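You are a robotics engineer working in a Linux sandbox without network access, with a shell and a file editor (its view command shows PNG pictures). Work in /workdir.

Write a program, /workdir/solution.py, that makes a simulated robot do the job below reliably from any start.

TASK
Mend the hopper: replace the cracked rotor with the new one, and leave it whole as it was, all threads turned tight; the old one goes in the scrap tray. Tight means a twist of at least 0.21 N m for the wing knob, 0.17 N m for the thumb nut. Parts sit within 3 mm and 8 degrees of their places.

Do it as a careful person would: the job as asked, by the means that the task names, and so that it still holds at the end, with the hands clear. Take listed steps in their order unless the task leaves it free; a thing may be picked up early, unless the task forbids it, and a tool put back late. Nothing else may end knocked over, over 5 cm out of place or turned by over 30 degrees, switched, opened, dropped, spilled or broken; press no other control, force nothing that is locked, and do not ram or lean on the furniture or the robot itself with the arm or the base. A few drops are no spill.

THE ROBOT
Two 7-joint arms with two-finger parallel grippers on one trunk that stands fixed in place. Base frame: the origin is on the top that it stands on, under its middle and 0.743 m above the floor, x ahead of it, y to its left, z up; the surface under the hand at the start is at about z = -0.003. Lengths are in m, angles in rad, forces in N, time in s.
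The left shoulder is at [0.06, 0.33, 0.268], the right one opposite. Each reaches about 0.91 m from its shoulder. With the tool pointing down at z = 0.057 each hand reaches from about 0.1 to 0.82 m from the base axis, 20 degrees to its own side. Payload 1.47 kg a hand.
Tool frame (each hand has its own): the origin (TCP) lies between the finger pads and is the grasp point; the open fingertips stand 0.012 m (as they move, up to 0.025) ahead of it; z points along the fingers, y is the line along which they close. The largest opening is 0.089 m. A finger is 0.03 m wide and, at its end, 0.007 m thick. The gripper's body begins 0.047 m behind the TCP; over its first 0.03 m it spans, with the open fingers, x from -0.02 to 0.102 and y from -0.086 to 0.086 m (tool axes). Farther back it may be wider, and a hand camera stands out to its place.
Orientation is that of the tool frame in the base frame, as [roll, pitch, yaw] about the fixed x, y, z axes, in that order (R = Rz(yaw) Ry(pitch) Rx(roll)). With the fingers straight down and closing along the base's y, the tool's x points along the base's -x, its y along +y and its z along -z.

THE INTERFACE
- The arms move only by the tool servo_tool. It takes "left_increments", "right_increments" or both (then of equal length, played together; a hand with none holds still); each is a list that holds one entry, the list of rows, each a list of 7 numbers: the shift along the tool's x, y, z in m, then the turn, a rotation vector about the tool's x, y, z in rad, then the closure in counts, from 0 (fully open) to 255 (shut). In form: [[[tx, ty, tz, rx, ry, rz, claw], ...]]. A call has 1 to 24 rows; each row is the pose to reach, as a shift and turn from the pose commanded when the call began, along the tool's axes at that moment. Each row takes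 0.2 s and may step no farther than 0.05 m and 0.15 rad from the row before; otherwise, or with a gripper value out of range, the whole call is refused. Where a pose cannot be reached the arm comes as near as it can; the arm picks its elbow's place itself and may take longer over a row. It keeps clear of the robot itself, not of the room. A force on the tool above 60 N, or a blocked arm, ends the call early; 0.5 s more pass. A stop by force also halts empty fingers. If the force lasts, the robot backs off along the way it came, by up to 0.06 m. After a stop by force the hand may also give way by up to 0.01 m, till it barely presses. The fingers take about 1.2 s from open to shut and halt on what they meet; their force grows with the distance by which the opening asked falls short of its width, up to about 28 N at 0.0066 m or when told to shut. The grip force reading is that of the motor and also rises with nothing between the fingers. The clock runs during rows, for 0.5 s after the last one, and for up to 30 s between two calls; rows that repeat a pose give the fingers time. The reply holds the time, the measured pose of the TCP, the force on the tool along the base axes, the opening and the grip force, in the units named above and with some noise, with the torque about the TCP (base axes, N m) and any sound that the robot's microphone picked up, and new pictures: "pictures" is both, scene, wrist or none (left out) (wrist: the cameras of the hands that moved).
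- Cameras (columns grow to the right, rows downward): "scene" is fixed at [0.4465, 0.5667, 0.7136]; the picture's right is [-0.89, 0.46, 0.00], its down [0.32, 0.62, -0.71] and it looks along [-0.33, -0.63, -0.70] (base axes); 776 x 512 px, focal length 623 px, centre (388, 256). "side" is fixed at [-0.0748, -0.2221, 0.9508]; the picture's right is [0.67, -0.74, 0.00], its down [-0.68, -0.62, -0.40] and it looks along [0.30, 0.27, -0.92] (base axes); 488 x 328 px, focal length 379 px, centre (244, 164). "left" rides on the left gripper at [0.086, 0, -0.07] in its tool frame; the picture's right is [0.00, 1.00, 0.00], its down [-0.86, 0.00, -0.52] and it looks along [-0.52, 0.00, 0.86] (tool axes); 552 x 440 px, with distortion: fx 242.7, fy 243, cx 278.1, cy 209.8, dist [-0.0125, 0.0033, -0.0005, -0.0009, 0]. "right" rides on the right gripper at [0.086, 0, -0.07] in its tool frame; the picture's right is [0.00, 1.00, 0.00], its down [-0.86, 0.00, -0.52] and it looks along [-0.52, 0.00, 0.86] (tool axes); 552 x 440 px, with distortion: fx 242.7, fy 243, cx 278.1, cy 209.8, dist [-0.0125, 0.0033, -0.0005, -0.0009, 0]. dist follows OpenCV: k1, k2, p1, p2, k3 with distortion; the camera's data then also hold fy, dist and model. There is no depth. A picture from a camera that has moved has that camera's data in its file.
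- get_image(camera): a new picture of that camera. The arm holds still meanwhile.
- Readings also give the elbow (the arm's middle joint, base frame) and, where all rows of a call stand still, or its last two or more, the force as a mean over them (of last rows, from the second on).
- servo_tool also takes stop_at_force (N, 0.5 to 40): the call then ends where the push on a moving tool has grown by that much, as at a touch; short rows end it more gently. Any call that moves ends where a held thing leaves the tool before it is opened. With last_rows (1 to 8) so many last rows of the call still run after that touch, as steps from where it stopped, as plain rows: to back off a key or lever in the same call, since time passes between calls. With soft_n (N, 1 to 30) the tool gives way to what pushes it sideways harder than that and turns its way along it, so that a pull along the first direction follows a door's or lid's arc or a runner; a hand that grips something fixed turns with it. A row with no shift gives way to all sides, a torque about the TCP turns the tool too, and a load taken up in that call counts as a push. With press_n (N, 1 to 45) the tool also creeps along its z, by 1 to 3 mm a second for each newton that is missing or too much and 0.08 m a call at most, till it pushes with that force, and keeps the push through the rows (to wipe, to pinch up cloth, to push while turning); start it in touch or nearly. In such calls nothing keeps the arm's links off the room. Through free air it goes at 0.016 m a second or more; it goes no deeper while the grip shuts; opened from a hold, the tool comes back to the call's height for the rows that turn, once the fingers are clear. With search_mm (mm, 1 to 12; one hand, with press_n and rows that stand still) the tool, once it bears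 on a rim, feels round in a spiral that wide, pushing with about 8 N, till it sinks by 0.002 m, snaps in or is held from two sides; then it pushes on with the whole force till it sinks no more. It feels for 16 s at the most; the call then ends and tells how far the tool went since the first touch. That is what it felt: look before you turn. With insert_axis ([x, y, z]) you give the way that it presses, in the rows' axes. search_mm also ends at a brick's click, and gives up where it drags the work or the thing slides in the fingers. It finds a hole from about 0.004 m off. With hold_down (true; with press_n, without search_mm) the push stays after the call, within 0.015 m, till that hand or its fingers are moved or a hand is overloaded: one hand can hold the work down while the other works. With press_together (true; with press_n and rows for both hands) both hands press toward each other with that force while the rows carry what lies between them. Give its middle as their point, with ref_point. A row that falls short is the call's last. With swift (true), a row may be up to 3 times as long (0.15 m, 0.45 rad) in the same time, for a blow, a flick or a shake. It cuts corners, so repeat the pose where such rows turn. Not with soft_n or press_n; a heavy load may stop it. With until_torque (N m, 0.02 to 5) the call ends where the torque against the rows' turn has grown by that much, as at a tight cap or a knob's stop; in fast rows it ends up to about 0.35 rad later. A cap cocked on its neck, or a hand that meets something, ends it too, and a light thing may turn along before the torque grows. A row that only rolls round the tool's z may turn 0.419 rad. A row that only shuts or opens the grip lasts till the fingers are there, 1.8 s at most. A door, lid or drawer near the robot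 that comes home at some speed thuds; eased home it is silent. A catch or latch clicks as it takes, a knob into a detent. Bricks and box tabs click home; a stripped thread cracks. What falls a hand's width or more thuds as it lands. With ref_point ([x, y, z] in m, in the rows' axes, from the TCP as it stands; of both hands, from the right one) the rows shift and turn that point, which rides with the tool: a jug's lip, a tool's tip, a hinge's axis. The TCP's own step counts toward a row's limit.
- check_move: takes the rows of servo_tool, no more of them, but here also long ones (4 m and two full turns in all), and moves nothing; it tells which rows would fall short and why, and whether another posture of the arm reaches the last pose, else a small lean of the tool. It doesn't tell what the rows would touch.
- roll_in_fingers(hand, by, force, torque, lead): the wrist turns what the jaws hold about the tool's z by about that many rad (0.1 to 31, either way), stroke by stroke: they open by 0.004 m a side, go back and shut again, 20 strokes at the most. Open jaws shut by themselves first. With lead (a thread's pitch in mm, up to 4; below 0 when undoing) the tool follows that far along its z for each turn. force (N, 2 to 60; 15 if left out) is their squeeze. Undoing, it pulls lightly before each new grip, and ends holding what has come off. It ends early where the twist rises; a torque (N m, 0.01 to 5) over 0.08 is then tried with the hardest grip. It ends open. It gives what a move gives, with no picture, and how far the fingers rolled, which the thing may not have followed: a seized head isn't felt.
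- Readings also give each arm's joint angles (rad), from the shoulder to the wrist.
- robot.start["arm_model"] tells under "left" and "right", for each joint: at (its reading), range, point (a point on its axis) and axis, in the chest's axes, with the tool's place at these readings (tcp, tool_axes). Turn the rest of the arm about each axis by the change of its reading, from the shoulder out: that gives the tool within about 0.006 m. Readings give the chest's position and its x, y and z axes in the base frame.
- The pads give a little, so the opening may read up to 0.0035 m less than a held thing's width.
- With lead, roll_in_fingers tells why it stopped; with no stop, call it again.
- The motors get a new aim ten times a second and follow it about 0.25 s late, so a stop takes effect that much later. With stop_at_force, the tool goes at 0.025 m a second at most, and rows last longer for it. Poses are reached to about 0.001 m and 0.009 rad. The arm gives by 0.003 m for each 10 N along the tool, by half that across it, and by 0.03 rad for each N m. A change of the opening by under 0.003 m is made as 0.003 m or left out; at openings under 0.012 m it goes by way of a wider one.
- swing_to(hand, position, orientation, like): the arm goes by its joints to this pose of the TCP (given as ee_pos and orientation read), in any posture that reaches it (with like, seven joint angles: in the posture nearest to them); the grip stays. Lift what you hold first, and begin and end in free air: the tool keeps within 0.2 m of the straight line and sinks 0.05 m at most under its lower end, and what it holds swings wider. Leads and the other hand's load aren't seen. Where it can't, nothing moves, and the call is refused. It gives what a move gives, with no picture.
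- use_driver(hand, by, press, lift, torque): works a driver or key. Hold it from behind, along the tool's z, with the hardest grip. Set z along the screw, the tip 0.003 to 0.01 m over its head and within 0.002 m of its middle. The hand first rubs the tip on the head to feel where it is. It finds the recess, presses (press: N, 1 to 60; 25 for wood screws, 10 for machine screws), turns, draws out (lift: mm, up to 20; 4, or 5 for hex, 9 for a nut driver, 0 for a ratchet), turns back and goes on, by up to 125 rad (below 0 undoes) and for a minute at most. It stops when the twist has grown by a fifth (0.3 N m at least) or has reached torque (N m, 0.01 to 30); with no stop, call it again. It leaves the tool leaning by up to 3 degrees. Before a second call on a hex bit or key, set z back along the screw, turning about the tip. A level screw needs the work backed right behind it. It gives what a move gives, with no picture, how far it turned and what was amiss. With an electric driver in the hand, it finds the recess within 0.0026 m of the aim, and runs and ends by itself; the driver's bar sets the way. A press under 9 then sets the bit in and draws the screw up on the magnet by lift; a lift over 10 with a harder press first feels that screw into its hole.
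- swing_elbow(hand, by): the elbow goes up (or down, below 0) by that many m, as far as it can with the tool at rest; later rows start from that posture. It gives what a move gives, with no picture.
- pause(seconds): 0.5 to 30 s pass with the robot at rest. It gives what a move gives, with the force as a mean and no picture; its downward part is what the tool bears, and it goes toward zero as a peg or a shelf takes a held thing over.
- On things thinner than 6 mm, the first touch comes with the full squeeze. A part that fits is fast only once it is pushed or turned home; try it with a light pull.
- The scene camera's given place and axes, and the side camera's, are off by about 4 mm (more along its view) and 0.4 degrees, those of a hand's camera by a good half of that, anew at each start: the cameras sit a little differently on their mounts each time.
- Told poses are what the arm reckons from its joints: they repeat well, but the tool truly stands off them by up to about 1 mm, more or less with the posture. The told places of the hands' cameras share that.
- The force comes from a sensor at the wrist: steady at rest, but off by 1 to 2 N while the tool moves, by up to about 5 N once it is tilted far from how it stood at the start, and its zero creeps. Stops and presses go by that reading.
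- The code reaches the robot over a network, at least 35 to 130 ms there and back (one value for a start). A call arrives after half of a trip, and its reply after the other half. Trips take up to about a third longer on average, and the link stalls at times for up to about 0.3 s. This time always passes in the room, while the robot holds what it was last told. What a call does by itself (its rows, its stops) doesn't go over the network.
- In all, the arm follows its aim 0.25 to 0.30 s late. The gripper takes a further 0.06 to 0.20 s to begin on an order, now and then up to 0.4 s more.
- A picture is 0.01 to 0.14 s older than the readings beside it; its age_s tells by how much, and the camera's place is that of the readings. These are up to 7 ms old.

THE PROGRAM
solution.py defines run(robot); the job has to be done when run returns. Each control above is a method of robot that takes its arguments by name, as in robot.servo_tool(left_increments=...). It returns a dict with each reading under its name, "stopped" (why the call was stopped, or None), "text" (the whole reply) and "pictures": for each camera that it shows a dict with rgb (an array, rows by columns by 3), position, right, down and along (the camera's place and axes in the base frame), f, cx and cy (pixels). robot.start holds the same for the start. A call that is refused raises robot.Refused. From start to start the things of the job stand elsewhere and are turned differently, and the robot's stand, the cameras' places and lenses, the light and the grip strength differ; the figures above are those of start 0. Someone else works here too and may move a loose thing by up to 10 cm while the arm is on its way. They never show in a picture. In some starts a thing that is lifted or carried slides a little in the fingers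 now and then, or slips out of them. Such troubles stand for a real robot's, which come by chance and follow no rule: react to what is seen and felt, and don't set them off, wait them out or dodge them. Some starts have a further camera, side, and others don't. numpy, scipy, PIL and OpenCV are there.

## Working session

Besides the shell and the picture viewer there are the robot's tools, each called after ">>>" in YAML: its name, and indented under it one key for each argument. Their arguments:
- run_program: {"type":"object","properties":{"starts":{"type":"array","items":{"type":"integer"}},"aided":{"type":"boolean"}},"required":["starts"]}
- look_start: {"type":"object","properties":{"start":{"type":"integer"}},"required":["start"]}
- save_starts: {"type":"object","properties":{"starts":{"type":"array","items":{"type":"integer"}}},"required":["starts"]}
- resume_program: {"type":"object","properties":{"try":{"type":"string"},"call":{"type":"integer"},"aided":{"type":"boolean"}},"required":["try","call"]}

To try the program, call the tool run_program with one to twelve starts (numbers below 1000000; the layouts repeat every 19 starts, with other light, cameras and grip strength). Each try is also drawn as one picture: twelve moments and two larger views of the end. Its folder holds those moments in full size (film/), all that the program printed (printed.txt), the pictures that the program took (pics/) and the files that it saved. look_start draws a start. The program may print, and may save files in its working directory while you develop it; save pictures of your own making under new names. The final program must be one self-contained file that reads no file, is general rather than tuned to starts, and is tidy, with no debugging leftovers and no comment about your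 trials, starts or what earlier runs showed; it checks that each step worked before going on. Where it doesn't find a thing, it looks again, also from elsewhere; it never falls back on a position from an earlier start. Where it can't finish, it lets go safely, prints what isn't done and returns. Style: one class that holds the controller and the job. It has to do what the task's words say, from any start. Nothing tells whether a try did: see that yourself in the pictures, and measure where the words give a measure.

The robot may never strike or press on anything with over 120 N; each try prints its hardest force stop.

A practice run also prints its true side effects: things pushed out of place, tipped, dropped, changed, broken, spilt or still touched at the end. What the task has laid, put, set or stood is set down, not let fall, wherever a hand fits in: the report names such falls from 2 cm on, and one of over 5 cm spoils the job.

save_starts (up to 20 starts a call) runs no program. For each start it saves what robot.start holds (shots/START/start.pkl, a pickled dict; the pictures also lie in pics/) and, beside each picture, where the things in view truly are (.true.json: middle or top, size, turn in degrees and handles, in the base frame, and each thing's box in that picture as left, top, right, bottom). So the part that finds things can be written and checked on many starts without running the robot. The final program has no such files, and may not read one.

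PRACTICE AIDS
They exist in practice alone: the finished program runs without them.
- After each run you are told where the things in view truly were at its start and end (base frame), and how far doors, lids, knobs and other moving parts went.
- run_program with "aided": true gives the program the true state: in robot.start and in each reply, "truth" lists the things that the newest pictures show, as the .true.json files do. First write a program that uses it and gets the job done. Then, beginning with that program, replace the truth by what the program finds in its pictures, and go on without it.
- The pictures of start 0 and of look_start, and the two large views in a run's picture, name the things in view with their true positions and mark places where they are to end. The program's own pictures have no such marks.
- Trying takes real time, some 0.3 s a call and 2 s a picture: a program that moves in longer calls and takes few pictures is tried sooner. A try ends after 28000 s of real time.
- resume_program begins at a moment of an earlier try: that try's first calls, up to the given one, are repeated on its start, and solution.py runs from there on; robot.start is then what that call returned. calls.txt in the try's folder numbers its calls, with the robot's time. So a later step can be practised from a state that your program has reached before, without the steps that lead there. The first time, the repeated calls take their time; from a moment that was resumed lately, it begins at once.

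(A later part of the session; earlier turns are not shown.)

>>> run_program:
  starts: [137,138,139,140,141,142,143,144]
  aided: true

```text
start 137: the program ran to its end; ended at 1669 s after 851 calls; force stops 0; side effects: none; picture: runs/039_start137/film.png
truly, at the start (base frame, m): hopper base middle [0.229, 0.064, 0.038], turned -147.0 degrees; rotor middle [0.332, 0.302, 0.006], turned 177.0 degrees; hopper bowl middle [0.229, 0.064, 0.086], turned -147.0 degrees; wing knob middle [0.229, 0.064, 0.083], turned -147.0 degrees; thumb nut middle [0.316, 0.121, 0.059], turned -147.0 degrees; thumb nut middle [0.141, 0.008, 0.059], turned -147.0 degrees; cracked rotor middle [0.229, 0.064, 0.06], turned -147.0 degrees; scrap tray top [0.314, -0.238, -0.003], turned -87.0 degrees; leaflet middle [0.557, -0.035, 0.127], turned -81.0 degrees; scrap tray middle [0.314, -0.238, 0.004], turned -87.0 degrees; oil can middle [0.621, 0.568, 0.09], turned -67.0 degrees; insulating tape middle [0.648, -0.402, 0.003], turned -87.0 degrees
truly, at the end (base frame, m): hopper base middle [0.229, 0.065, 0.038], turned -147.0 degrees; rotor middle [0.228, 0.065, 0.06], turned 92.0 degrees; hopper bowl middle [0.209, 0.091, 0.089], turned -145.0 degrees; wing knob middle [0.229, 0.065, 0.083], turned -115.0 degrees; thumb nut middle [0.357, -0.063, 0.001], turned -15.0 degrees; thumb nut middle [0.201, -0.101, 0.001], turned 158.0 degrees; cracked rotor middle [0.316, -0.237, 0.01], turned -147.0 degrees; scrap tray top [0.315, -0.238, -0.003], turned -87.0 degrees
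Not done: fit the bowl; fit the thumb nut; fit the

start 138: the program ran to its end; ended at 2249 s after 1069 calls; force stops 0; side effects: none; picture: runs/039_start138/film.png
truly, at the start (base frame, m): hopper base middle [0.247, 0.118, 0.044], turned -61.0 degrees; rotor middle [0.201, 0.422, 0.011], turned -170.0 degrees; hopper bowl middle [0.247, 0.118, 0.093], turned -61.0 degrees; wing knob middle [0.247, 0.118, 0.091], turned -61.0 degrees; thumb nut middle [0.195, 0.212, 0.066], turned -61.0 degrees; thumb nut middle [0.3, 0.025, 0.066], turned -61.0 degrees; cracked rotor middle [0.247, 0.118, 0.066], turned -61.0 degrees; scrap tray top [0.304, -0.167, 0.002], turned -90.0 degrees; leaflet middle [0.554, 0.247, 0.137], turned -76.0 degrees; scrap tray middle [0.304, -0.167, 0.009], turned -90.0 degrees; oil can middle [0.643, 0.626, 0.092], turned -70.0 degrees
truly, at the end (base frame, m): hopper base middle [0.247, 0.119, 0.044], turned -61.0 degrees; rotor middle [0.247, 0.119, 0.066], turned 120.0 degrees; hopper bowl middle [0.248, 0.118, 0.093], turned -61.0 degrees; wing knob middle [0.247, 0.119, 0.091], turned -168.0 degrees; thumb nut middle [0.195, 0.212, 0.066], turned 19.0 degrees; thumb nut middle [0.3, 0.025, 0.066], turned 95.0 degrees; cracked rotor middle [0.306, -0.167, 0.015], turned -1.0 degrees; scrap tray top [0.304, -0.167, 0.002], turned -90.0 degrees
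The hopper is mended.

start 139: the program ran to its end; ended at 1838 s after 993 calls; force stops 0; side effects: none; picture: runs/039_start139/film.png
truly, at the start (base frame, m): hopper base middle [0.241, -0.004, 0.036], turned -44.0 degrees; rotor middle [0.313, 0.232, 0.004], turned -169.0 degrees; hopper bowl middle [0.241, -0.004, 0.084], turned -44.0 degrees; wing knob middle [0.241, -0.004, 0.081], turned -44.0 degrees; thumb nut middle [0.168, 0.069, 0.057], turned -44.0 degrees; thumb nut middle [0.315, -0.076, 0.057], turned -44.0 degrees; cracked rotor middle [0.241, -0.004, 0.058], turned -44.0 degrees; scrap tray top [0.325, -0.227, -0.004], turned -90.0 degrees; leaflet middle [0.56, 0.177, 0.134], turned -108.0 degrees; scrap tray middle [0.325, -0.227, 0.003], turned -90.0 degrees; insulating tape middle [0.65, -0.407, 0.001], turned -90.0 degrees
truly, at the end (base frame, m): hopper base middle [0.241, -0.004, 0.036], turned -44.0 degrees; rotor middle [0.241, -0.004, 0.058], turned 136.0 degrees; hopper bowl middle [0.241, -0.004, 0.084], turned -44.0 degrees; wing knob middle [0.241, -0.004, 0.081], turned 79.0 degrees; thumb nut middle [0.153, 0.033, 0.007], turned 140.0 degrees; thumb nut middle [0.315, -0.076, 0.057], turned 177.0 degrees; cracked rotor middle [0.324, -0.227, 0.008], turned 0.0 degrees; scrap tray top [0.325, -0.227, -0.004], turned -90.0 degrees
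Not done: fit the thumb nut; see that the cracked

start 140: the program ran to its end; ended at 979 s after 607 calls; force stops 0; side effects: none; picture: runs/039_start140/film.png
truly, at the start (base frame, m): hopper base middle [0.33, 0.131, 0.037], turned -96.0 degrees; rotor middle [0.178, 0.371, 0.004], turned -68.0 degrees; hopper bowl middle [0.33, 0.131, 0.086], turned -96.0 degrees; wing knob middle [0.33, 0.131, 0.083], turned -96.0 degrees; thumb nut middle [0.342, 0.237, 0.058], turned -96.0 degrees; thumb nut middle [0.318, 0.026, 0.058], turned -96.0 degrees; cracked rotor middle [0.33, 0.131, 0.059], turned -96.0 degrees; scrap tray top [0.341, -0.181, -0.004], turned -83.0 degrees; leaflet middle [0.564, 0.2, 0.123], turned -76.0 degrees; scrap tray middle [0.341, -0.181, 0.003], turned -83.0 degrees
truly, at the end (base frame, m): hopper base middle [0.33, 0.132, 0.037], turned -96.0 degrees; rotor middle [0.178, 0.371, 0.004], turned -68.0 degrees; hopper bowl middle [0.342, 0.541, 0.03], turned -30.0 degrees; wing knob middle [0.226, -0.063, 0.003], turned 35.0 degrees; thumb nut middle [0.342, 0.32, -0.001], turned 126.0 degrees; thumb nut middle [0.281, -0.041, -0.001], turned 98.0 degrees; cracked rotor middle [0.33, 0.132, 0.059], turned -96.0 degrees; scrap tray top [0.341, -0.181, -0.004], turned -83.0 degrees; scrap tray middle [0.341, -0.181, 0.003], turned -83.0 degrees
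Not done: put the cracked rotor in the scrap tray;

start 141: the program ran to its end; ended at 2614 s after 1308 calls; force stops 0; side effects: none; picture: runs/039_start141/film.png
truly, at the start (base frame, m): hopper base middle [0.242, -0.015, 0.037], turned -109.0 degrees; rotor middle [0.039, 0.212, 0.006], turned -92.0 degrees; hopper bowl middle [0.242, -0.015, 0.084], turned -109.0 degrees; wing knob middle [0.242, -0.015, 0.082], turned -109.0 degrees; thumb nut middle [0.274, 0.081, 0.058], turned -109.0 degrees; thumb nut middle [0.209, -0.112, 0.058], turned -109.0 degrees; cracked rotor middle [0.242, -0.015, 0.059], turned -109.0 degrees; scrap tray top [0.216, -0.271, -0.003], turned -88.0 degrees; leaflet middle [0.506, 0.031, 0.129], turned -88.0 degrees; scrap tray middle [0.216, -0.271, 0.004], turned -88.0 degrees; insulating tape middle [0.546, -0.442, 0.003], turned -88.0 degrees
truly, at the end (base frame, m): hopper base middle [0.24, -0.014, 0.037], turned -109.0 degrees; rotor middle [0.239, -0.014, 0.059], turned -168.0 degrees; hopper bowl middle [0.24, -0.014, 0.084], turned -109.0 degrees; wing knob middle [0.24, -0.014, 0.082], turned -115.0 degrees; thumb nut middle [0.272, 0.083, 0.058], turned -62.0 degrees; thumb nut middle [0.207, -0.11, 0.058], turned 48.0 degrees; cracked rotor middle [0.211, -0.271, 0.01], turned -118.0 degrees; scrap tray top [0.211, -0.272, -0.003], turned -88.0 degrees
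The hopper is mended.

start 142: the program ran to its end; ended at 2413 s after 1163 calls; force stops 0; side effects: none; picture: runs/039_start142/film.png
truly, at the start (base frame, m): hopper base middle [0.178, 0.117, 0.041], turned -106.0 degrees; rotor middle [0.298, 0.368, 0.01], turned 105.0 degrees; hopper bowl middle [0.178, 0.117, 0.088], turned -106.0 degrees; wing knob middle [0.178, 0.117, 0.086], turned -106.0 degrees; thumb nut middle [0.206, 0.215, 0.062], turned -106.0 degrees; thumb nut middle [0.149, 0.019, 0.062], turned -106.0 degrees; cracked rotor middle [0.178, 0.117, 0.063], turned -106.0 degrees; scrap tray top [0.243, -0.182, 0.002], turned -93.0 degrees; leaflet middle [0.557, -0.027, 0.14], turned -95.0 degrees; oil can middle [0.627, 0.591, 0.096], turned -73.0 degrees; scrap tray middle [0.243, -0.182, 0.009], turned -93.0 degrees
truly, at the end (base frame, m): hopper base middle [0.176, 0.118, 0.041], turned -106.0 degrees; rotor middle [0.176, 0.118, 0.063], turned 14.0 degrees; hopper bowl middle [0.175, 0.118, 0.088], turned 74.0 degrees; wing knob middle [0.176, 0.118, 0.086], turned -38.0 degrees; thumb nut middle [0.205, 0.216, 0.062], turned -19.0 degrees; thumb nut middle [0.147, 0.02, 0.062], turned 4.0 degrees; cracked rotor middle [0.242, -0.182, 0.014], turned -154.0 degrees; scrap tray top [0.243, -0.182, 0.002], turned -93.0 degrees
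The hopper is mended.

start 143: the program ran to its end; ended at 2273 s after 1223 calls; force stops 0; side effects: none; picture: runs/039_start143/film.png
truly, at the start (base frame, m): hopper base middle [0.326, 0.049, 0.034], turned -93.0 degrees; rotor middle [0.257, 0.395, 0.004], turned -150.0 degrees; hopper bowl middle [0.326, 0.049, 0.078], turned -93.0 degrees; wing knob middle [0.326, 0.049, 0.076], turned -93.0 degrees; thumb nut middle [0.332, 0.144, 0.053], turned -93.0 degrees; thumb nut middle [0.321, -0.046, 0.053], turned -93.0 degrees; cracked rotor middle [0.326, 0.049, 0.054], turned -93.0 degrees; scrap tray top [0.277, -0.202, -0.003], turned -95.0 degrees; leaflet middle [0.539, -0.031, 0.134], turned -98.0 degrees; scrap tray middle [0.277, -0.202, 0.004], turned -95.0 degrees
truly, at the end (base frame, m): hopper base middle [0.321, 0.055, 0.034], turned -93.0 degrees; rotor middle [0.321, 0.055, 0.054], turned 86.0 degrees; hopper bowl middle [0.321, 0.054, 0.078], turned -94.0 degrees; wing knob middle [0.321, 0.055, 0.076], turned -179.0 degrees; thumb nut middle [0.326, 0.15, 0.053], turned -171.0 degrees; thumb nut middle [0.316, -0.041, 0.053], turned 10.0 degrees; cracked rotor middle [0.278, -0.203, 0.008], turned -156.0 degrees; scrap tray top [0.277, -0.202, -0.003], turned -95.0 degrees
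The hopper is mended.

start 144: the program ran to its end; ended at 2448 s after 1254 calls; force stops 0; side effects: none; picture: runs/039_start144/film.png
truly, at the start (base frame, m): hopper base middle [0.246, 0.14, 0.04], turned -136.0 degrees; rotor middle [0.279, 0.401, 0.011], turned 18.0 degrees; hopper bowl middle [0.246, 0.14, 0.085], turned -136.0 degrees; wing knob middle [0.246, 0.14, 0.083], turned -136.0 degrees; thumb nut middle [0.316, 0.207, 0.06], turned -136.0 degrees; thumb nut middle [0.176, 0.073, 0.06], turned -136.0 degrees; cracked rotor middle [0.246, 0.14, 0.061], turned -136.0 degrees; scrap tray top [0.279, -0.233, 0.003], turned -86.0 degrees; leaflet middle [0.523, 0.123, 0.122], turned -98.0 degrees; oil can middle [0.571, 0.578, 0.088], turned -66.0 degrees; scrap tray middle [0.279, -0.233, 0.009], turned -86.0 degrees
truly, at the end (base frame, m): hopper base middle [0.244, 0.142, 0.04], turned -137.0 degrees; rotor middle [0.245, 0.142, 0.061], turned -77.0 degrees; hopper bowl middle [0.245, 0.142, 0.085], turned -136.0 degrees; wing knob middle [0.244, 0.142, 0.083], turned 62.0 degrees; thumb nut middle [0.315, 0.209, 0.06], turned 102.0 degrees; thumb nut middle [0.174, 0.076, 0.06], turned 114.0 degrees; cracked rotor middle [0.281, -0.233, 0.014], turned -146.0 degrees; scrap tray top [0.279, -0.233, 0.003], turned -86.0 degrees
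The hopper is mended.
```

```bash
cd /workdir; ls runs | tail -12; dev/py sm.py 039 | cut -c1-260 | head -80
```

```text
037_start134
037_start135
037_start136
038_start132
039_start137
039_start138
039_start139
039_start140
039_start141
039_start142
039_start143
039_start144
137: #105 DROP thumb nut at [316. 121. 115.]; #106 : thud']; thumb nut slipped out of fingers; #146  swing_to refused: it found no way there; nothing moved; #580 DROP bowl at [229.  65. 104.]; bowl slipped out of fingers; bowl does not come away x7; END [('hop
138: #125 DROP thumb nut at [340. -40.  49.]; thumb nut slipped out of fingers; bowl slipped out of fingers; #388 DROP wing knob at [400. 120.  63.]; wing knob slipped out of fingers; #585 DROP wing knob at [419.  90. 107.]; #586 : thud']; wing knob slipped ou
139: #319 DROP cracked rotor at [241.  -4.  98.]; cracked rotor slipped out of fingers; #388 DROP new rotor at [242.  -4.  69.]; new rotor slipped out of fingers; #561 DROP thumb nut at [ 460. -121.   56.]; thumb nut slipped out of fingers; #830 DROP thumb nut
140: #196 DROP thumb nut at [280. -40.  43.]; thumb nut slipped out of fingers; #328 DROP wing knob at [199. 100.  61.]; wing knob slipped out of fingers; #397  ['left hand out of reach,approached as far as the arm can: ; #399  ['left hand out of reach,approac
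141: #224 DROP thumb nut at [ 340. -220.   55.]; thumb nut slipped out of fingers; #358 DROP wing knob at [ 339. -120.   80.]; #359 : thud']; wing knob slipped out of fingers; #425  swing_to refused: it found no way there; nothing moved; #443 DROP new rotor at
142: #298 DROP thumb nut at [260. -20.  81.]; thumb nut slipped out of fingers; #439 DROP wing knob at [299.  80.  92.]; wing knob slipped out of fingers; v51 cracked rotor [-1.3,-0.0,-2.5] 0.1 0/0 [-0.1,-0.3,0.0] q0.7/0.76/56; v56 new rotor [-2.2,0.7,-1.4] -0
143: #120 DROP thumb nut at [340. 220.  55.]; thumb nut slipped out of fingers; #325 DROP thumb nut at [201. -40.  44.]; thumb nut slipped out of fingers; #542 DROP wing knob at [325.  49. 109.]; wing knob slipped out of fingers; new rotor is not between finge
144: #205 DROP thumb nut at [201. -39.  85.]; thumb nut slipped out of fingers; #265 DROP bowl at [420. 500.  89.]; bowl slipped out of fingers; wing knob is not between fingers; v56 bowl [-1.6,-2.0,-1.0] -0.9 3/0 [0.8,0.6,1.8] q0.42/0.85/256; #625 DROP thumb 
```

```bash
cd /workdir; sed -n 1,620p dev/core.py
```

```text
"""Mend the hopper: replace its cracked rotor with the new one.

Things are found by matching their outlines with the edges in the hand cameras' pictures.
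Poses are 4x4 frames. Shapes are in nominal mm about the middle of a thing's foot; their
common scale, the table's height and how each camera sits on its mount are measured first.
"""
from itertools import islice, product
from types import SimpleNamespace as Record

import cv2
import numpy as np
from numpy.linalg import inv, norm
from scipy import ndimage
from scipy.spatial.transform import Rotation

HANDS = ("left", "right")
FULL_GAP = 0.0887
TIP = 0.0255  # the nearly shut fingertips stand this far ahead of the TCP
PAD = 0.015  # half the width of a finger
EYE = 0.086, 0, -0.07  # the hand's camera in the tool frame
LEANS = -0.55, 1.17  # how far the hand can lean over the table, toward its camera and away from it
EASY_ROLL = 2.6  # the wrist rolls this far either way with room to spare
SURVEY = [(0.40, 0.30, 0.34), (0.40, -0.02, 0.34), (0.25, -0.02, 0.32), (0.25, 0.34, 0.32)]
PARK = 0.28, 0.55  # how far ahead and how high the idle hand waits
WALL = -0.48  # the bench stands in a corner; the wall on the right may be this near
MIDDLE = 0.3, 0.08  # of the place of work
GIVE = 0.0003  # how far the arm gives along the tool for each newton
HOLD_DOWN = 6  # the push that keeps the light hopper from turning with a thread
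AMPLE = 0.03  # more clearance than this is no better
TALLEST, SLOPE = 0.3, 0.28  # how high other things on the table may be, and how they lean back
MAP_CORNER, MAP_CELLS, MAP_STEP = np.array([-0.1, -0.6]), (180, 290), 0.005

GREY, BLUE, YELLOW, RED = range(4)
FAIR_MATCH, GOOD_MATCH = 0.45, 0.55  # shares of a visible outline that lie on edges
ON_TABLE = [0.004, 0.004, 0, 0, 0, 0.1]  # doubt about a pose: shifts, then turns
IN_HAND = [0.004, 0.004, 0.003, 0.08, 0.08, 0.1]
FALLEN = [0.006, 0.006, 0.006, 0.25, 0.25, 0.25]
CAMERA_DOUBT = [0.003] * 3 + [0.005] * 3


def frame(shift=(0, 0, 0), turn=(0, 0, 0)):
    pose = np.eye(4)
    pose[:3, :3], pose[:3, 3] = cv2.Rodrigues(np.array(turn, float))[0], shift
    return pose


def spin(angle):
    return frame(turn=(0, 0, angle))


def raised(pose, height):
    return frame((0, 0, height)) @ pose


def swivelled(pose, angle):
    """A pose turned about the plumb line through it."""
    return frame(pose[:3, 3], (0, 0, angle)) @ frame(-pose[:3, 3]) @ pose


def backed(pose, distance):
    return pose @ frame((0, 0, -distance))


def leaning(angle):
    return frame(turn=(0, angle, 0))


def at_least(pose, height):
    return raised(pose, max(0, height - pose[2, 3]))


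def downward(position, heading):
    """The tool pointing straight down, its camera looking toward the heading."""
    return frame(position) @ spin(heading) @ leaning(np.pi)


def apply(pose, points):
    return points @ pose[:3, :3].T + pose[:3, 3]


def turn_of(pose):
    return Rotation.from_matrix(pose[:3, :3]).as_rotvec()


def heading_of(pose):
    """Which way a thing's x, or a downward tool's camera, points; told by their y."""
    return np.arctan2(-pose[0, 1], pose[1, 1])


def tilt_of(pose):
    return np.arccos(np.clip(pose[2, 2], -1, 1))


def angle_between(pose, other):
    return norm(turn_of(inv(pose) @ other))


def apart(pose, other):
    return norm(pose[:2, 3] - other[:2, 3])


def rows_for(poses, gaps):
    """The robot's rows for poses in the tool's frame; their turn may go on past half a turn."""
    rows, last = [], np.zeros(3)
    for pose, gap in zip(poses, np.broadcast_to(gaps, len(poses))):
        short = turn_of(pose)
        long = short * (1 - 2 * np.pi / max(norm(short), 1e-9))
        last = long if norm(long - last) < norm(short - last) - 1 else short
        rows.append(np.r_[pose[:3, 3], last, 255 * (1 - min(gap / FULL_GAP, 1))].tolist())
    return rows


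def angles_round(count):
    return np.arange(count) * 2 * np.pi / count


def spiral(number, spacing):
    """A level shift; in turn they cover the surroundings evenly, from the middle outward."""
    return frame(spacing * np.sqrt(number) * spin(2.4 * number)[:3, 0])


def ring(radius, count, edge, at=(0, 0)):
    """Outline rows: x, y, outward normal, then the edge (foot, top, colour, sign of its step).

    A negative radius gives a hole.
    """
    normals = np.c_[np.cos(angles_round(count)), np.sin(angles_round(count))]
    return np.c_[at + radius * normals, normals, np.tile(edge, (count, 1))]


def oblong(half_x, half_y, spacing, edge, at=(0, 0), corner=1.0):
    """Outline rows of a rectangle without its corners."""
    rows = []
    for side in (1, -1):
        xs, ys = (np.linspace(corner - half, half - corner, 2 + int(2 * half / spacing))
                  for half in (half_x, half_y))
        rows += [(at[0] + x, at[1] + side * half_y, 0, side, *edge) for x in xs]
        rows += [(at[0] + side * half_x, at[1] + y, side, 0, *edge) for y in ys]
    return np.array(rows)


def solid(radius, foot, top, inner=-np.inf, at=(0, 0), core=(0, 0)):
    """An upright prism: what lies between two distances from an oblong core, or from a point."""
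    return (*at, radius, foot, top, inner, *core, 0)


def lathed(*profile):
    """Points of a round body, from pairs of radius and height."""
    return np.vstack([ring(radius, 24, [height])[:, [0, 1, 4]] for radius, height in profile])


def hand_balls(gap):
    """The hand as balls (x, y, z, radius) in the tool frame; the first 12 are its fingertips."""
    y = 500 * gap
    half = [(x, y + 3.5, z, 4) for x in (-11, 0, 11) for z in (21.5, 10)]
    half += [(-8, y + 7.5, -7, 8), (8, y + 7.5, -7, 8), (0, y + 10, -24, 15), (0, y + 24, -40, 18),
             (0, y / 2 + 31, -64, 20), (0, 33, -90, 24)]
    both = [(x, side * y, z, radius) for x, y, z, radius in half for side in (1, -1)]
    middle = [(0, 0, -120, 45), (0, 0, -190, 45), (80, 0, -82, 32), (60, 0, -120, 35)]
    return np.array(both + middle) / 1000


def beside(points, solids):
    """The level distances from points to the cores of solids."""
    x, y = (points[..., axis] - solids[:, axis] for axis in (0, 1))
    cos, sin = np.cos(solids[:, 8]), np.sin(solids[:, 8])
    x, y = abs(x * cos + y * sin) - solids[:, 6], abs(y * cos - x * sin) - solids[:, 7]
    return np.hypot(x.clip(min=0), y.clip(min=0)) + np.maximum(x, y).clip(max=0)


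def make_thing(name, outlines, solids, symmetry, lumps=(), **more):
    """Small things also come as convex lumps (face 0), with bores in their top (1) or foot (-1)."""
    return Record(name=name, outline=np.vstack(outlines), solids=np.array(solids, float),
                  colour=int(outlines[0][0, 6]), lumps=lumps, symmetry=symmetry, pose=None,
                  seated=False, astray=False, **more)


def make_base():
    return make_thing(
        "hopper",
        [oblong(60.1, 57.85, 6, (6.8, 48.8, GREY, -1), corner=6),
         oblong(113.4, 63, 7, (6.8, 6.8, GREY, 0), corner=4), ring(45, 36, (49.7, 49.7, GREY, 1))],
        [solid(0, 0, 6.8, core=(113.4, 63)), solid(2, 6.8, 49.4, core=(58.1, 55.9)),
         solid(5.5, 49.4, 81.2), *(solid(6, 6.8, 49.6, at=(x, 0)) for x in (-95.5, 95.5)),
         *(solid(3, 49.6, 63, at=(x, 0)) for x in (-95.5, 95.5))], 2)


# A part is gripped over its width, with the fingertips at tip_height, by one of its grips
# (sideways offset, heading), turned by one of loose_turns. It goes on its seat turned by one
# of seat_turns, and sinks by lead_in once it is in line. A thread is worked in strokes that
# span the given angles from the grip, with some spare turn for tightening; the fingers stay
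# within a window of angles from square to the hopper, where they clear the bowl.
def make_nut(side):
    return make_thing(
        "thumb nut",
        [ring(11, 32, (5.1, 14.1, YELLOW, 1)), ring(-2.85, 12, (14.3, 14.3, YELLOW, 1))],
        [solid(11.7, 0, 14.1)], 360,
        [(lathed((10.7, 4.6), (11.2, 5.1), (11.2, 13.8), (10.7, 14.3)), 0),
         (lathed((5.7, 0), (5.7, 6)), 0), (lathed((2.85, 14.2)), 1), (lathed((2.85, 0)), -1)],
        seat=(95.5 * side, 0, 53.2), lead_in=3.6, middle=9.6,
        width=23, tip_height=3.5, grips=[(0, 0)], loose_turns=angles_round(24),
        seat_turns=np.add.outer([0, 0.15, -0.15, 0.3, -0.3, 0.45, -0.45], [0, np.pi]).ravel(),
        thread=Record(length=5.8, turns=6.5, engaged=6.5, span=(-0.41, 0.41), window=0.56, spare=0,
                      opening=29, strokes=4, step=0.06, tight=0.17, proofs=4, twists=[]))


def make_knob():
    body = ring(9.85, 28, (0, 17, RED, 1))
    wings = oblong(19.2, 3, 2, (3.3, 16.5, RED, 1), corner=1.5)
    return make_thing(
        "wing knob", [body[abs(body[:, 1]) > 5], wings[abs(wings[:, 0]) > 13.5]],
        [solid(10.3, 0, 18), solid(0, 3.3, 16.5, core=(19.2, 3))], 2,
        [(lathed((10.05, 0), (10.05, 16.9), (7, 19), (2.5, 19.7)), 0),
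         (np.array([*product((-19.3, 19.3), (-3, 3), (3.3, 16.3))]), 0), (lathed((2.85, 0)), -1)],
        seat=(0, 0, 72.7), lead_in=2.9, middle=9.8, width=20.2, tip_height=3.5, grips=[(0, 0)],
        loose_turns=angles_round(2), seat_turns=angles_round(24),
        thread=Record(length=6, turns=6.5, engaged=6.5, span=(0, np.pi), window=None, spare=1,
                      opening=52, strokes=1, step=0.025, tight=0.21, proofs=12, twists=[]))


def make_bowl():
    ears = oblong(107.4, 11.85, 3, (0, 3.6, BLUE, 1), corner=2)
    return make_thing(
        "bowl",
        [ring(59, 60, (70.2, 70.2, BLUE, 1)), ring(-40.2, 30, (8, 9.5, BLUE, 1)),
         ears[abs(ears[:, 0]) > 64]]
        + [ring(-3.6, 10, (0, 3.6, BLUE, 1), (x, 0)) for x in (-95.5, 95.5)],
        [solid(60, 35, 70.2, 54), solid(55, 9, 35, 50), solid(54, 0, 9, 42),
         *(solid(0, 0, 3.6, at=(x, 0), core=(27.4, 11.9)) for x in (-80, 80))], 2,
        seat=(0, 0, 49.6), lead_in=13, middle=35, width=5, tip_height=53.5,
        grips=list(product((56.2, -56.2), angles_round(2))), loose_turns=[0], seat_turns=[0],
        thread=None)


def make_rotor(name):
    face, top = (5, 5.1, GREY, 0), (22.7, 22.7, GREY, 0)
    holes = [ring(-12.1, 14, face, at) for at in ring(28.4, 6, face)[:, :2]]
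    return make_thing(
        name, [ring(44, 48, face), ring(12.7, 16, top), ring(-4.6, 6, top), *holes],
        [solid(44, 0, 5.1), solid(13.5, 0, 22.7)], 6, seat=(0, 0, 49.6), lead_in=19, middle=11,
        width=25, tip_height=8, grips=[(0, 0)], loose_turns=angles_round(24),
        seat_turns=angles_round(6), thread=None)


def make_tray(half_x, half_y, height):
    rim = oblong(half_x, half_y, 6, (height / 3, height, YELLOW, 1), corner=18)
    core = half_x - 10, half_y - 10
    return make_thing("scrap tray", [rim], [solid(11, 0, height, 3, core=core),
                                            solid(11, 0, 4, core=core)], 2)


class HopperMender:
    """Sees, plans and moves. A step that goes wrong raises RuntimeError and is tried anew."""

    def __init__(self, robot):
        self.robot, self.reply = robot, robot.start
        self.arms = {hand: self.read_arm(hand) for hand in HANDS}
        self.hand = "left"  # the one at work; the other waits out of the way
        self.held = None
        self.grip = None  # the tool in the frame of what it holds
        self.opening = 0.04  # the gap at which the fingers are free of the part at hand
        self.scale = 0.001  # metres per nominal mm
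        self.table = 0.0
        self.bare = np.zeros(MAP_CELLS, bool)
        self.room = self.tall_room = None  # maps of the distance to unknown things
        self.out_of_reach, self.surveys = [], 0
        self.base, self.bowl, self.knob = make_base(), make_bowl(), make_knob()
        self.nuts = [make_nut(1), make_nut(-1)]
        self.old, self.new = make_rotor("cracked rotor"), make_rotor("new rotor")
        self.tray = None
        self.things = [self.base, self.bowl, *self.nuts, self.knob, self.old, self.new]

    # ---- The job ----

    def mend(self):
        steps = [("look over the table", self.survey, None)]
        steps += [(f"take off the {part.name}", self.set_aside, part)
                  for part in (*self.nuts, self.bowl, self.knob)]
        steps += [("put the cracked rotor in the scrap tray", self.scrap, self.old)]
        steps += [(f"fit the {part.name}", self.install, part)
                  for part in (self.new, self.knob, self.bowl, *self.nuts)]
        steps += [("see that the cracked rotor is still in the tray", self.check_scrap, self.old)]
        for number, (text, step, part) in enumerate(steps):
            if not self.attempt(text, step, *([part] if part else [])):
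                print("Not done: " + "; ".join(text for text, _, _ in steps[number:]) + ".")
                break
        else:
            print("The hopper is mended.")
        self.attempt("move the hand clear", self.park)

    def attempt(self, text, step, *arguments):
        for _ in range(8):
            try:
                step(*arguments)
                return True
            except (RuntimeError, self.robot.Refused) as trouble:
                print(f"Trying to {text}: {trouble}")
                self.let_go()
        return False

    def let_go(self):
        """Back away with an empty hand, setting down whatever it still holds."""
        for action in (self.withdraw, self.put_on_table, self.lower_here, self.withdraw):
            try:
                if self.held or action == self.withdraw:
                    action()
            except (RuntimeError, self.robot.Refused) as trouble:
                print(f"Letting go: {trouble}")

    def set_aside(self, part):
        self.recover(part, can_wait=True)
        if part.seated:
            self.take(part, self.choose_grasp(part))
            self.put_on_table()
        for thing in self.things:
            self.recover(thing, can_wait=True)

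    def scrap(self, part):
        self.recover(part)
        self.take(part, self.choose_grasp(part))
        for _ in range(3):
            expected = self.tray.pose
            _, pose = self.best_turn(raised(self.tray.pose, 0.004), angles_round(12), self.grip)
            self.travel(raised(pose @ self.grip, 0.11))
            view = self.snap()
            self.see_held(view)
            if not self.locate(self.tray, view):
                self.find(self.tray)
            elif apart(self.tray.pose, expected) < 0.006:
                break
        self.set_down(pose)
        if not self.in_tray(part):
            raise RuntimeError("it does not lie in the tray")

    def in_tray(self, part):
        self.track_down(part)
        self.locate(self.tray, self.snap())
        return not part.astray and apart(part.pose, self.tray.pose) < 0.03

    def check_scrap(self, part):
        self.use("left")
        if not part.astray:
            self.find(part)
        if not self.in_tray(part):
            self.scrap(part)

    def install(self, part):
        self.recover(part)
        if part.seated:
            origin = self.reach_for(part, self.choose_grasp(part, way=1))
        else:
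            self.fetch(part)
            origin = self.insert(part)
        if part.thread:
            self.screw_home(part, origin)
        self.release(part)
        self.track_down(part)
        if not part.seated or self.proud(part) > 0.0025:
            raise RuntimeError("it is not home")

    def fetch(self, part):
        """Take a part so that it can go on its seat, if need be by way of a better place."""
        prospects = {}
        for hand, (number, grip) in product(HANDS, enumerate(part.grips)):
            tools = [self.seat(part) @ self.grip_frame(part, grip, turn)
                     for turn in part.seat_turns]
            prospects[hand, number] = max(self.rate(hand, tool, part, 1) for tool in tools)
        plan = self.choose_grasp(part, prospects=prospects)
        if plan.score < min(0.005, max(prospects.values()) - 0.01):
            self.take(part, self.choose_grasp(part))
            self.put_on_table(also_for=max(prospects, key=prospects.get)[0])
            self.recover(part)
            plan = self.choose_grasp(part, prospects=prospects)
        self.take(part, plan)

    def recover(self, part, can_wait=False):
        """If a part has gone astray, find it and stand it upright, if need be in stages."""
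        for _ in range(6):
            if not self.track_down(part, needed=not can_wait) or not part.astray:
                return
            plan = self.choose_pinch(part) if part.lumps else self.choose_grasp(part)
            if plan.score < -0.01 and can_wait and self.bowl.seated:
                return
            self.take(part, plan)
            self.put_on_table()
        raise RuntimeError(f"the {part.name} does not stay upright")

    def lose(self, part, reason):
        """Give up the belief of how a part lies, and with it the step."""
        self.held, part.seated, part.astray = None, False, True
        raise RuntimeError(reason)

    # ---- Taking and setting down ----

    def reach_for(self, part, plan):
        """Bring the open fingers round a part, checking on the way that it is still there."""
        if plan.score < -0.07:
            raise RuntimeError(f"neither hand gets at the {part.name}")
        self.use(plan.hand)
        self.opening, expected = plan.opening, part.pose
        self.set_gap(plan.opening)
        self.travel(backed(part.pose @ plan.grip, 0.07))
        if not self.locate(part, self.snap()) and not part.astray:
            self.find(part)
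        if apart(part.pose, expected) > 0.012 or angle_between(part.pose, expected) > 0.3:
            raise RuntimeError(f"the {part.name} has moved")
        if self.arms[self.hand].gap != plan.opening:
            self.set_gap(plan.opening)
            self.travel(backed(part.pose @ plan.grip, 0.07))
        self.require_reach(part.pose @ plan.grip, plan.sweep)
        goal, expected = part.pose @ plan.grip, part.pose
        if self.move(backed(goal, 0.035), stop_at_force=5) or self.move(goal, stop_at_force=4):
            if norm((self.tool() - goal)[:3, 3]) > 0.003:
                if part.astray:
                    self.out_of_reach.append((self.hand, goal))
                self.lose(part, f"the fingers met something over the {part.name}")
            plan.grip = inv(part.pose) @ raised(self.tool(), 0.001)
        if self.locate(part, self.snap()) and apart(part.pose, expected) > 0.005:
            raise RuntimeError(f"the {part.name} is not between the fingers")
        self.settle(part.pose @ plan.grip)
        return self.tool()

    def take(self, part, plan):
        origin = self.reach_for(part, plan)
        if part.seated and part.thread:
            self.unscrew(part, origin)
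            grip = self.grip_frame(part, part.grips[0])
        else:
            grip = inv(part.pose) @ origin
        self.set_gap(0)
        self.require_grip(part)
        start, seated = self.tool(), part.seated
        self.held, self.grip, part.seated = part, grip, False
        if part.thread:
            part.thread.engaged, part.thread.twists = 0, []
        lift = part.lead_in * self.scale + 0.028
        clear = at_least(backed(start, 0 if seated else lift), start[2, 3] + lift)
        for _ in range(3):
            if not self.move(clear, stop_at_force=7):
                return
            if self.tool()[2, 3] < start[2, 3] + 0.005:
                break
        self.move(start, stop_at_force=15)
        self.held, part.seated = None, seated
        raise RuntimeError(f"the {part.name} does not come away")

    def put_on_table(self, also_for=None):
        pose = self.free_spot(self.held, self.grip, {self.hand, also_for or self.hand})
        self.travel(raised(pose @ self.grip, 0.05))
        self.see_held(self.snap())
        self.set_down(pose)

    def set_down(self, pose):
        part = self.held
        pose = swivelled(pose, heading_of(self.tool()) - heading_of(pose @ self.grip))
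        if self.touch_down(pose @ self.grip, 0.012) > 0.006:
            self.out_of_reach.append((self.hand, pose @ self.grip))
            raise RuntimeError(f"something is in the way of the {part.name}")
        part.pose = pose
        self.release(part)

    def touch_down(self, goal, margin):
        """Lower the tool till it bears on something; give how far over the goal it ends."""
        if not self.move(raised(goal, margin), stop_at_force=4):
            self.move(raised(goal, -margin), step=0.002, stop_at_force=2)
        return self.tool()[2, 3] - goal[2, 3]

    def release(self, part):
        """Let go of a part, and see whether it stays as it was put."""
        self.held = None
        self.set_gap(self.opening)
        self.move(raised(self.tool(), 0.08), step=0.02)
        view = self.snap()
        if part.astray or not self.locate(part, view) or part.seated and not self.shows(part, view):
            part.seated, part.astray = False, True

    def withdraw(self):
        if not self.held:
            self.set_gap(max(self.read("finger_gap"), self.opening))
        self.move(at_least(self.tool(), self.table + 0.19), step=0.02)

    def lower_here(self):
        self.move(raised(self.tool(), self.table - self.tool()[2, 3]), stop_at_force=3)
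        self.lose(self.held, f"there was no better place for the {self.held.name}")

    def require_grip(self, part):
        gap, width = self.read("finger_gap"), part.width * self.scale
        if gap < 0.4 * width or abs(gap - width) > 0.0035 and not part.astray:
            self.lose(part, f"the fingers do not hold the {part.name}")

    # ---- Fitting and threads ----

    def seat(self, part):
        """Where a part sits on the hopper, as far down its thread as it is screwed."""
        thread = part.thread
        proud = thread.length * np.clip(1 - thread.engaged / thread.turns, 0, 1) if thread else 0
        return self.base.pose @ frame(self.scale * np.add(part.seat, (0, 0, proud)))

    def proud(self, part):
        return part.pose[2, 3] - self.table - part.seat[2] * self.scale

    def insert(self, part):
        """Set the held part on its shaft or studs, and start its thread if it has one."""
        lead_in = part.lead_in * self.scale
        for _ in range(3):
            if part.symmetry > 100:
                self.grip = spin(-heading_of(self.grip)) @ self.grip
            _, pose = self.best_turn(self.seat(part), part.seat_turns, self.grip, part, 1)
            back, ahead = self.sweep(self.hand, part, 1, pose @ self.grip)
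            on_base, expected = inv(self.base.pose) @ pose @ spin(-back), self.base.pose
            self.travel(raised(expected @ on_base @ self.grip, lead_in + 0.04))
            view = self.snap()
            self.see_held(view)
            if part.astray:
                raise RuntimeError(f"the {part.name} has slid in the fingers")
            if not self.locate(self.base, view):
                self.find(self.base)
                continue
            if apart(self.base.pose, expected) > 0.012:
                continue
            goal = self.base.pose @ on_base @ self.grip
            self.require_reach(goal, (0, ahead - back))
            self.move(raised(goal, lead_in + 0.02), stop_at_force=4)
            if not self.move(raised(goal, lead_in + 0.003), stop_at_force=4):
                self.settle(raised(goal, lead_in + 0.003))
            if self.start_thread(part, goal, ahead - back) if part.thread else self.slide_on(goal):
                self.held, part.pose, part.seated = None, self.seat(part), True
                return goal @ spin(-back)
            self.move(raised(self.tool(), lead_in + 0.03), step=0.01)
        raise RuntimeError(f"the {part.name} does not go on")

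    def lower_to(self, height):
        """Go straight down to a touch, at most to just under this height; give how far over it."""
        self.move(raised(self.tool(), height - 0.004 - self.tool()[2, 3]), 0.002, stop_at_force=2)
        return self.tool()[2, 3] - height

    def slide_on(self, goal):
        """Lower the held part onto its seat, feeling round for it if it bears on the rim."""
        if self.lower_to(goal[2, 3]) > 0.003:
            self.play([frame()] * 2, press_n=4.5, search_mm=3,
                      insert_axis=(-self.tool()[2, :3]).tolist())
        return abs(self.tool()[2, 3] - goal[2, 3]) < 0.003

    def start_thread(self, part, goal, room):
        """Dab round till the part drops onto its thread, and turn it on till it catches."""
        lead_in, highest, misses = part.lead_in * self.scale, -1, 0
        for dab in range(22):
            spot = spiral(misses, 0.0006) @ goal
            if dab:
                self.move(at_least(self.tool(), goal[2, 3] + lead_in + 0.003))
                self.move(raised(spot, lead_in + 0.003))
            height = self.lower_to(goal[2, 3])
            if not -0.003 < height < lead_in + 0.003:
                break
            highest = max(highest, height)
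            if not dab or height < max(lead_in / 2, highest - 0.0015):
                poses = self.roll_rows(1, 0, min(room, 0.9), 0.2)
                self.play([backed(pose, -0.0002 * n) for n, pose in enumerate(poses, 1)])
                if self.is_fast():
                    return True
            goal, misses = (spot, 0) if misses and height < highest - 0.002 else (goal, misses + 1)
        return False

    def push(self):
        """How hard the hand bears down."""
        return self.read("ft_force")[2] - np.median(self.arms[self.hand].weights[-3:])

    def is_fast(self):
        """Pull lightly at what the fingers hold; then ease off, as the hopper would come along."""
        def pulls(step):
            for _ in range(6):
                self.play([frame((0, 0, step))])
                yield -self.push()

        if not any(pull > 1.7 for pull in pulls(-0.0006)):
            return False
        if not any(pull < 1.2 for pull in pulls(0.0008)):
            raise RuntimeError("the pull on the hand does not ease")
        return True

    def begin_work(self, part, way, origin):
        """What turning a part needs to know. The fingers are open, so the twist felt is zero."""
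        job = self.hand, part, way, origin
        return Record(part=part, thread=part.thread, way=way, origin=origin, span=self.span(*job),
                      end=way * self.sweep(*job)[1], zero=self.read("torque")[2])

    def unscrew(self, part, origin):
        work, thread = self.begin_work(part, -1, origin), part.thread
        self.set_gap(0)
        self.require_grip(part)
        if thread.engaged > thread.turns / 3:
            self.loosen(work)
        else:
            thread.engaged = 0
        while thread.engaged > 0.5 or self.is_fast():
            if thread.engaged < -thread.turns:
                thread.engaged = thread.turns / 2
                raise RuntimeError(f"the {part.name} does not come off its thread")
            if thread.engaged < -1:  # what binds at the end of its thread is freed by turning it in
                self.play(self.roll_rows(1, 0, 0.5))
            self.strokes(work)

    def loosen(self, work):
        twists = self.wrench(work, 0.1, lambda twists: len(twists) > 6 and max(twists[-6:]) < 0.08)
        if min(twists[-3:]) >= 0.08:
            raise RuntimeError(f"the {work.part.name} does not come loose")
        self.stroke(work)
        work.thread.engaged -= work.span[1] / (2 * np.pi)

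    def screw_home(self, part, origin):
        thread, work = part.thread, self.begin_work(part, 1, origin)
        self.set_gap(0)
        self.require_grip(part)
        snug = self.stroke(work)
        self.set_gap(thread.opening * self.scale)
        tool = self.tool()
        self.settle(downward((*self.seat(part)[:2, 3], tool[2, 3]), heading_of(tool)))
        work = self.begin_work(part, 1, origin)
        while not snug:
            if thread.engaged > 2 * thread.turns:
```

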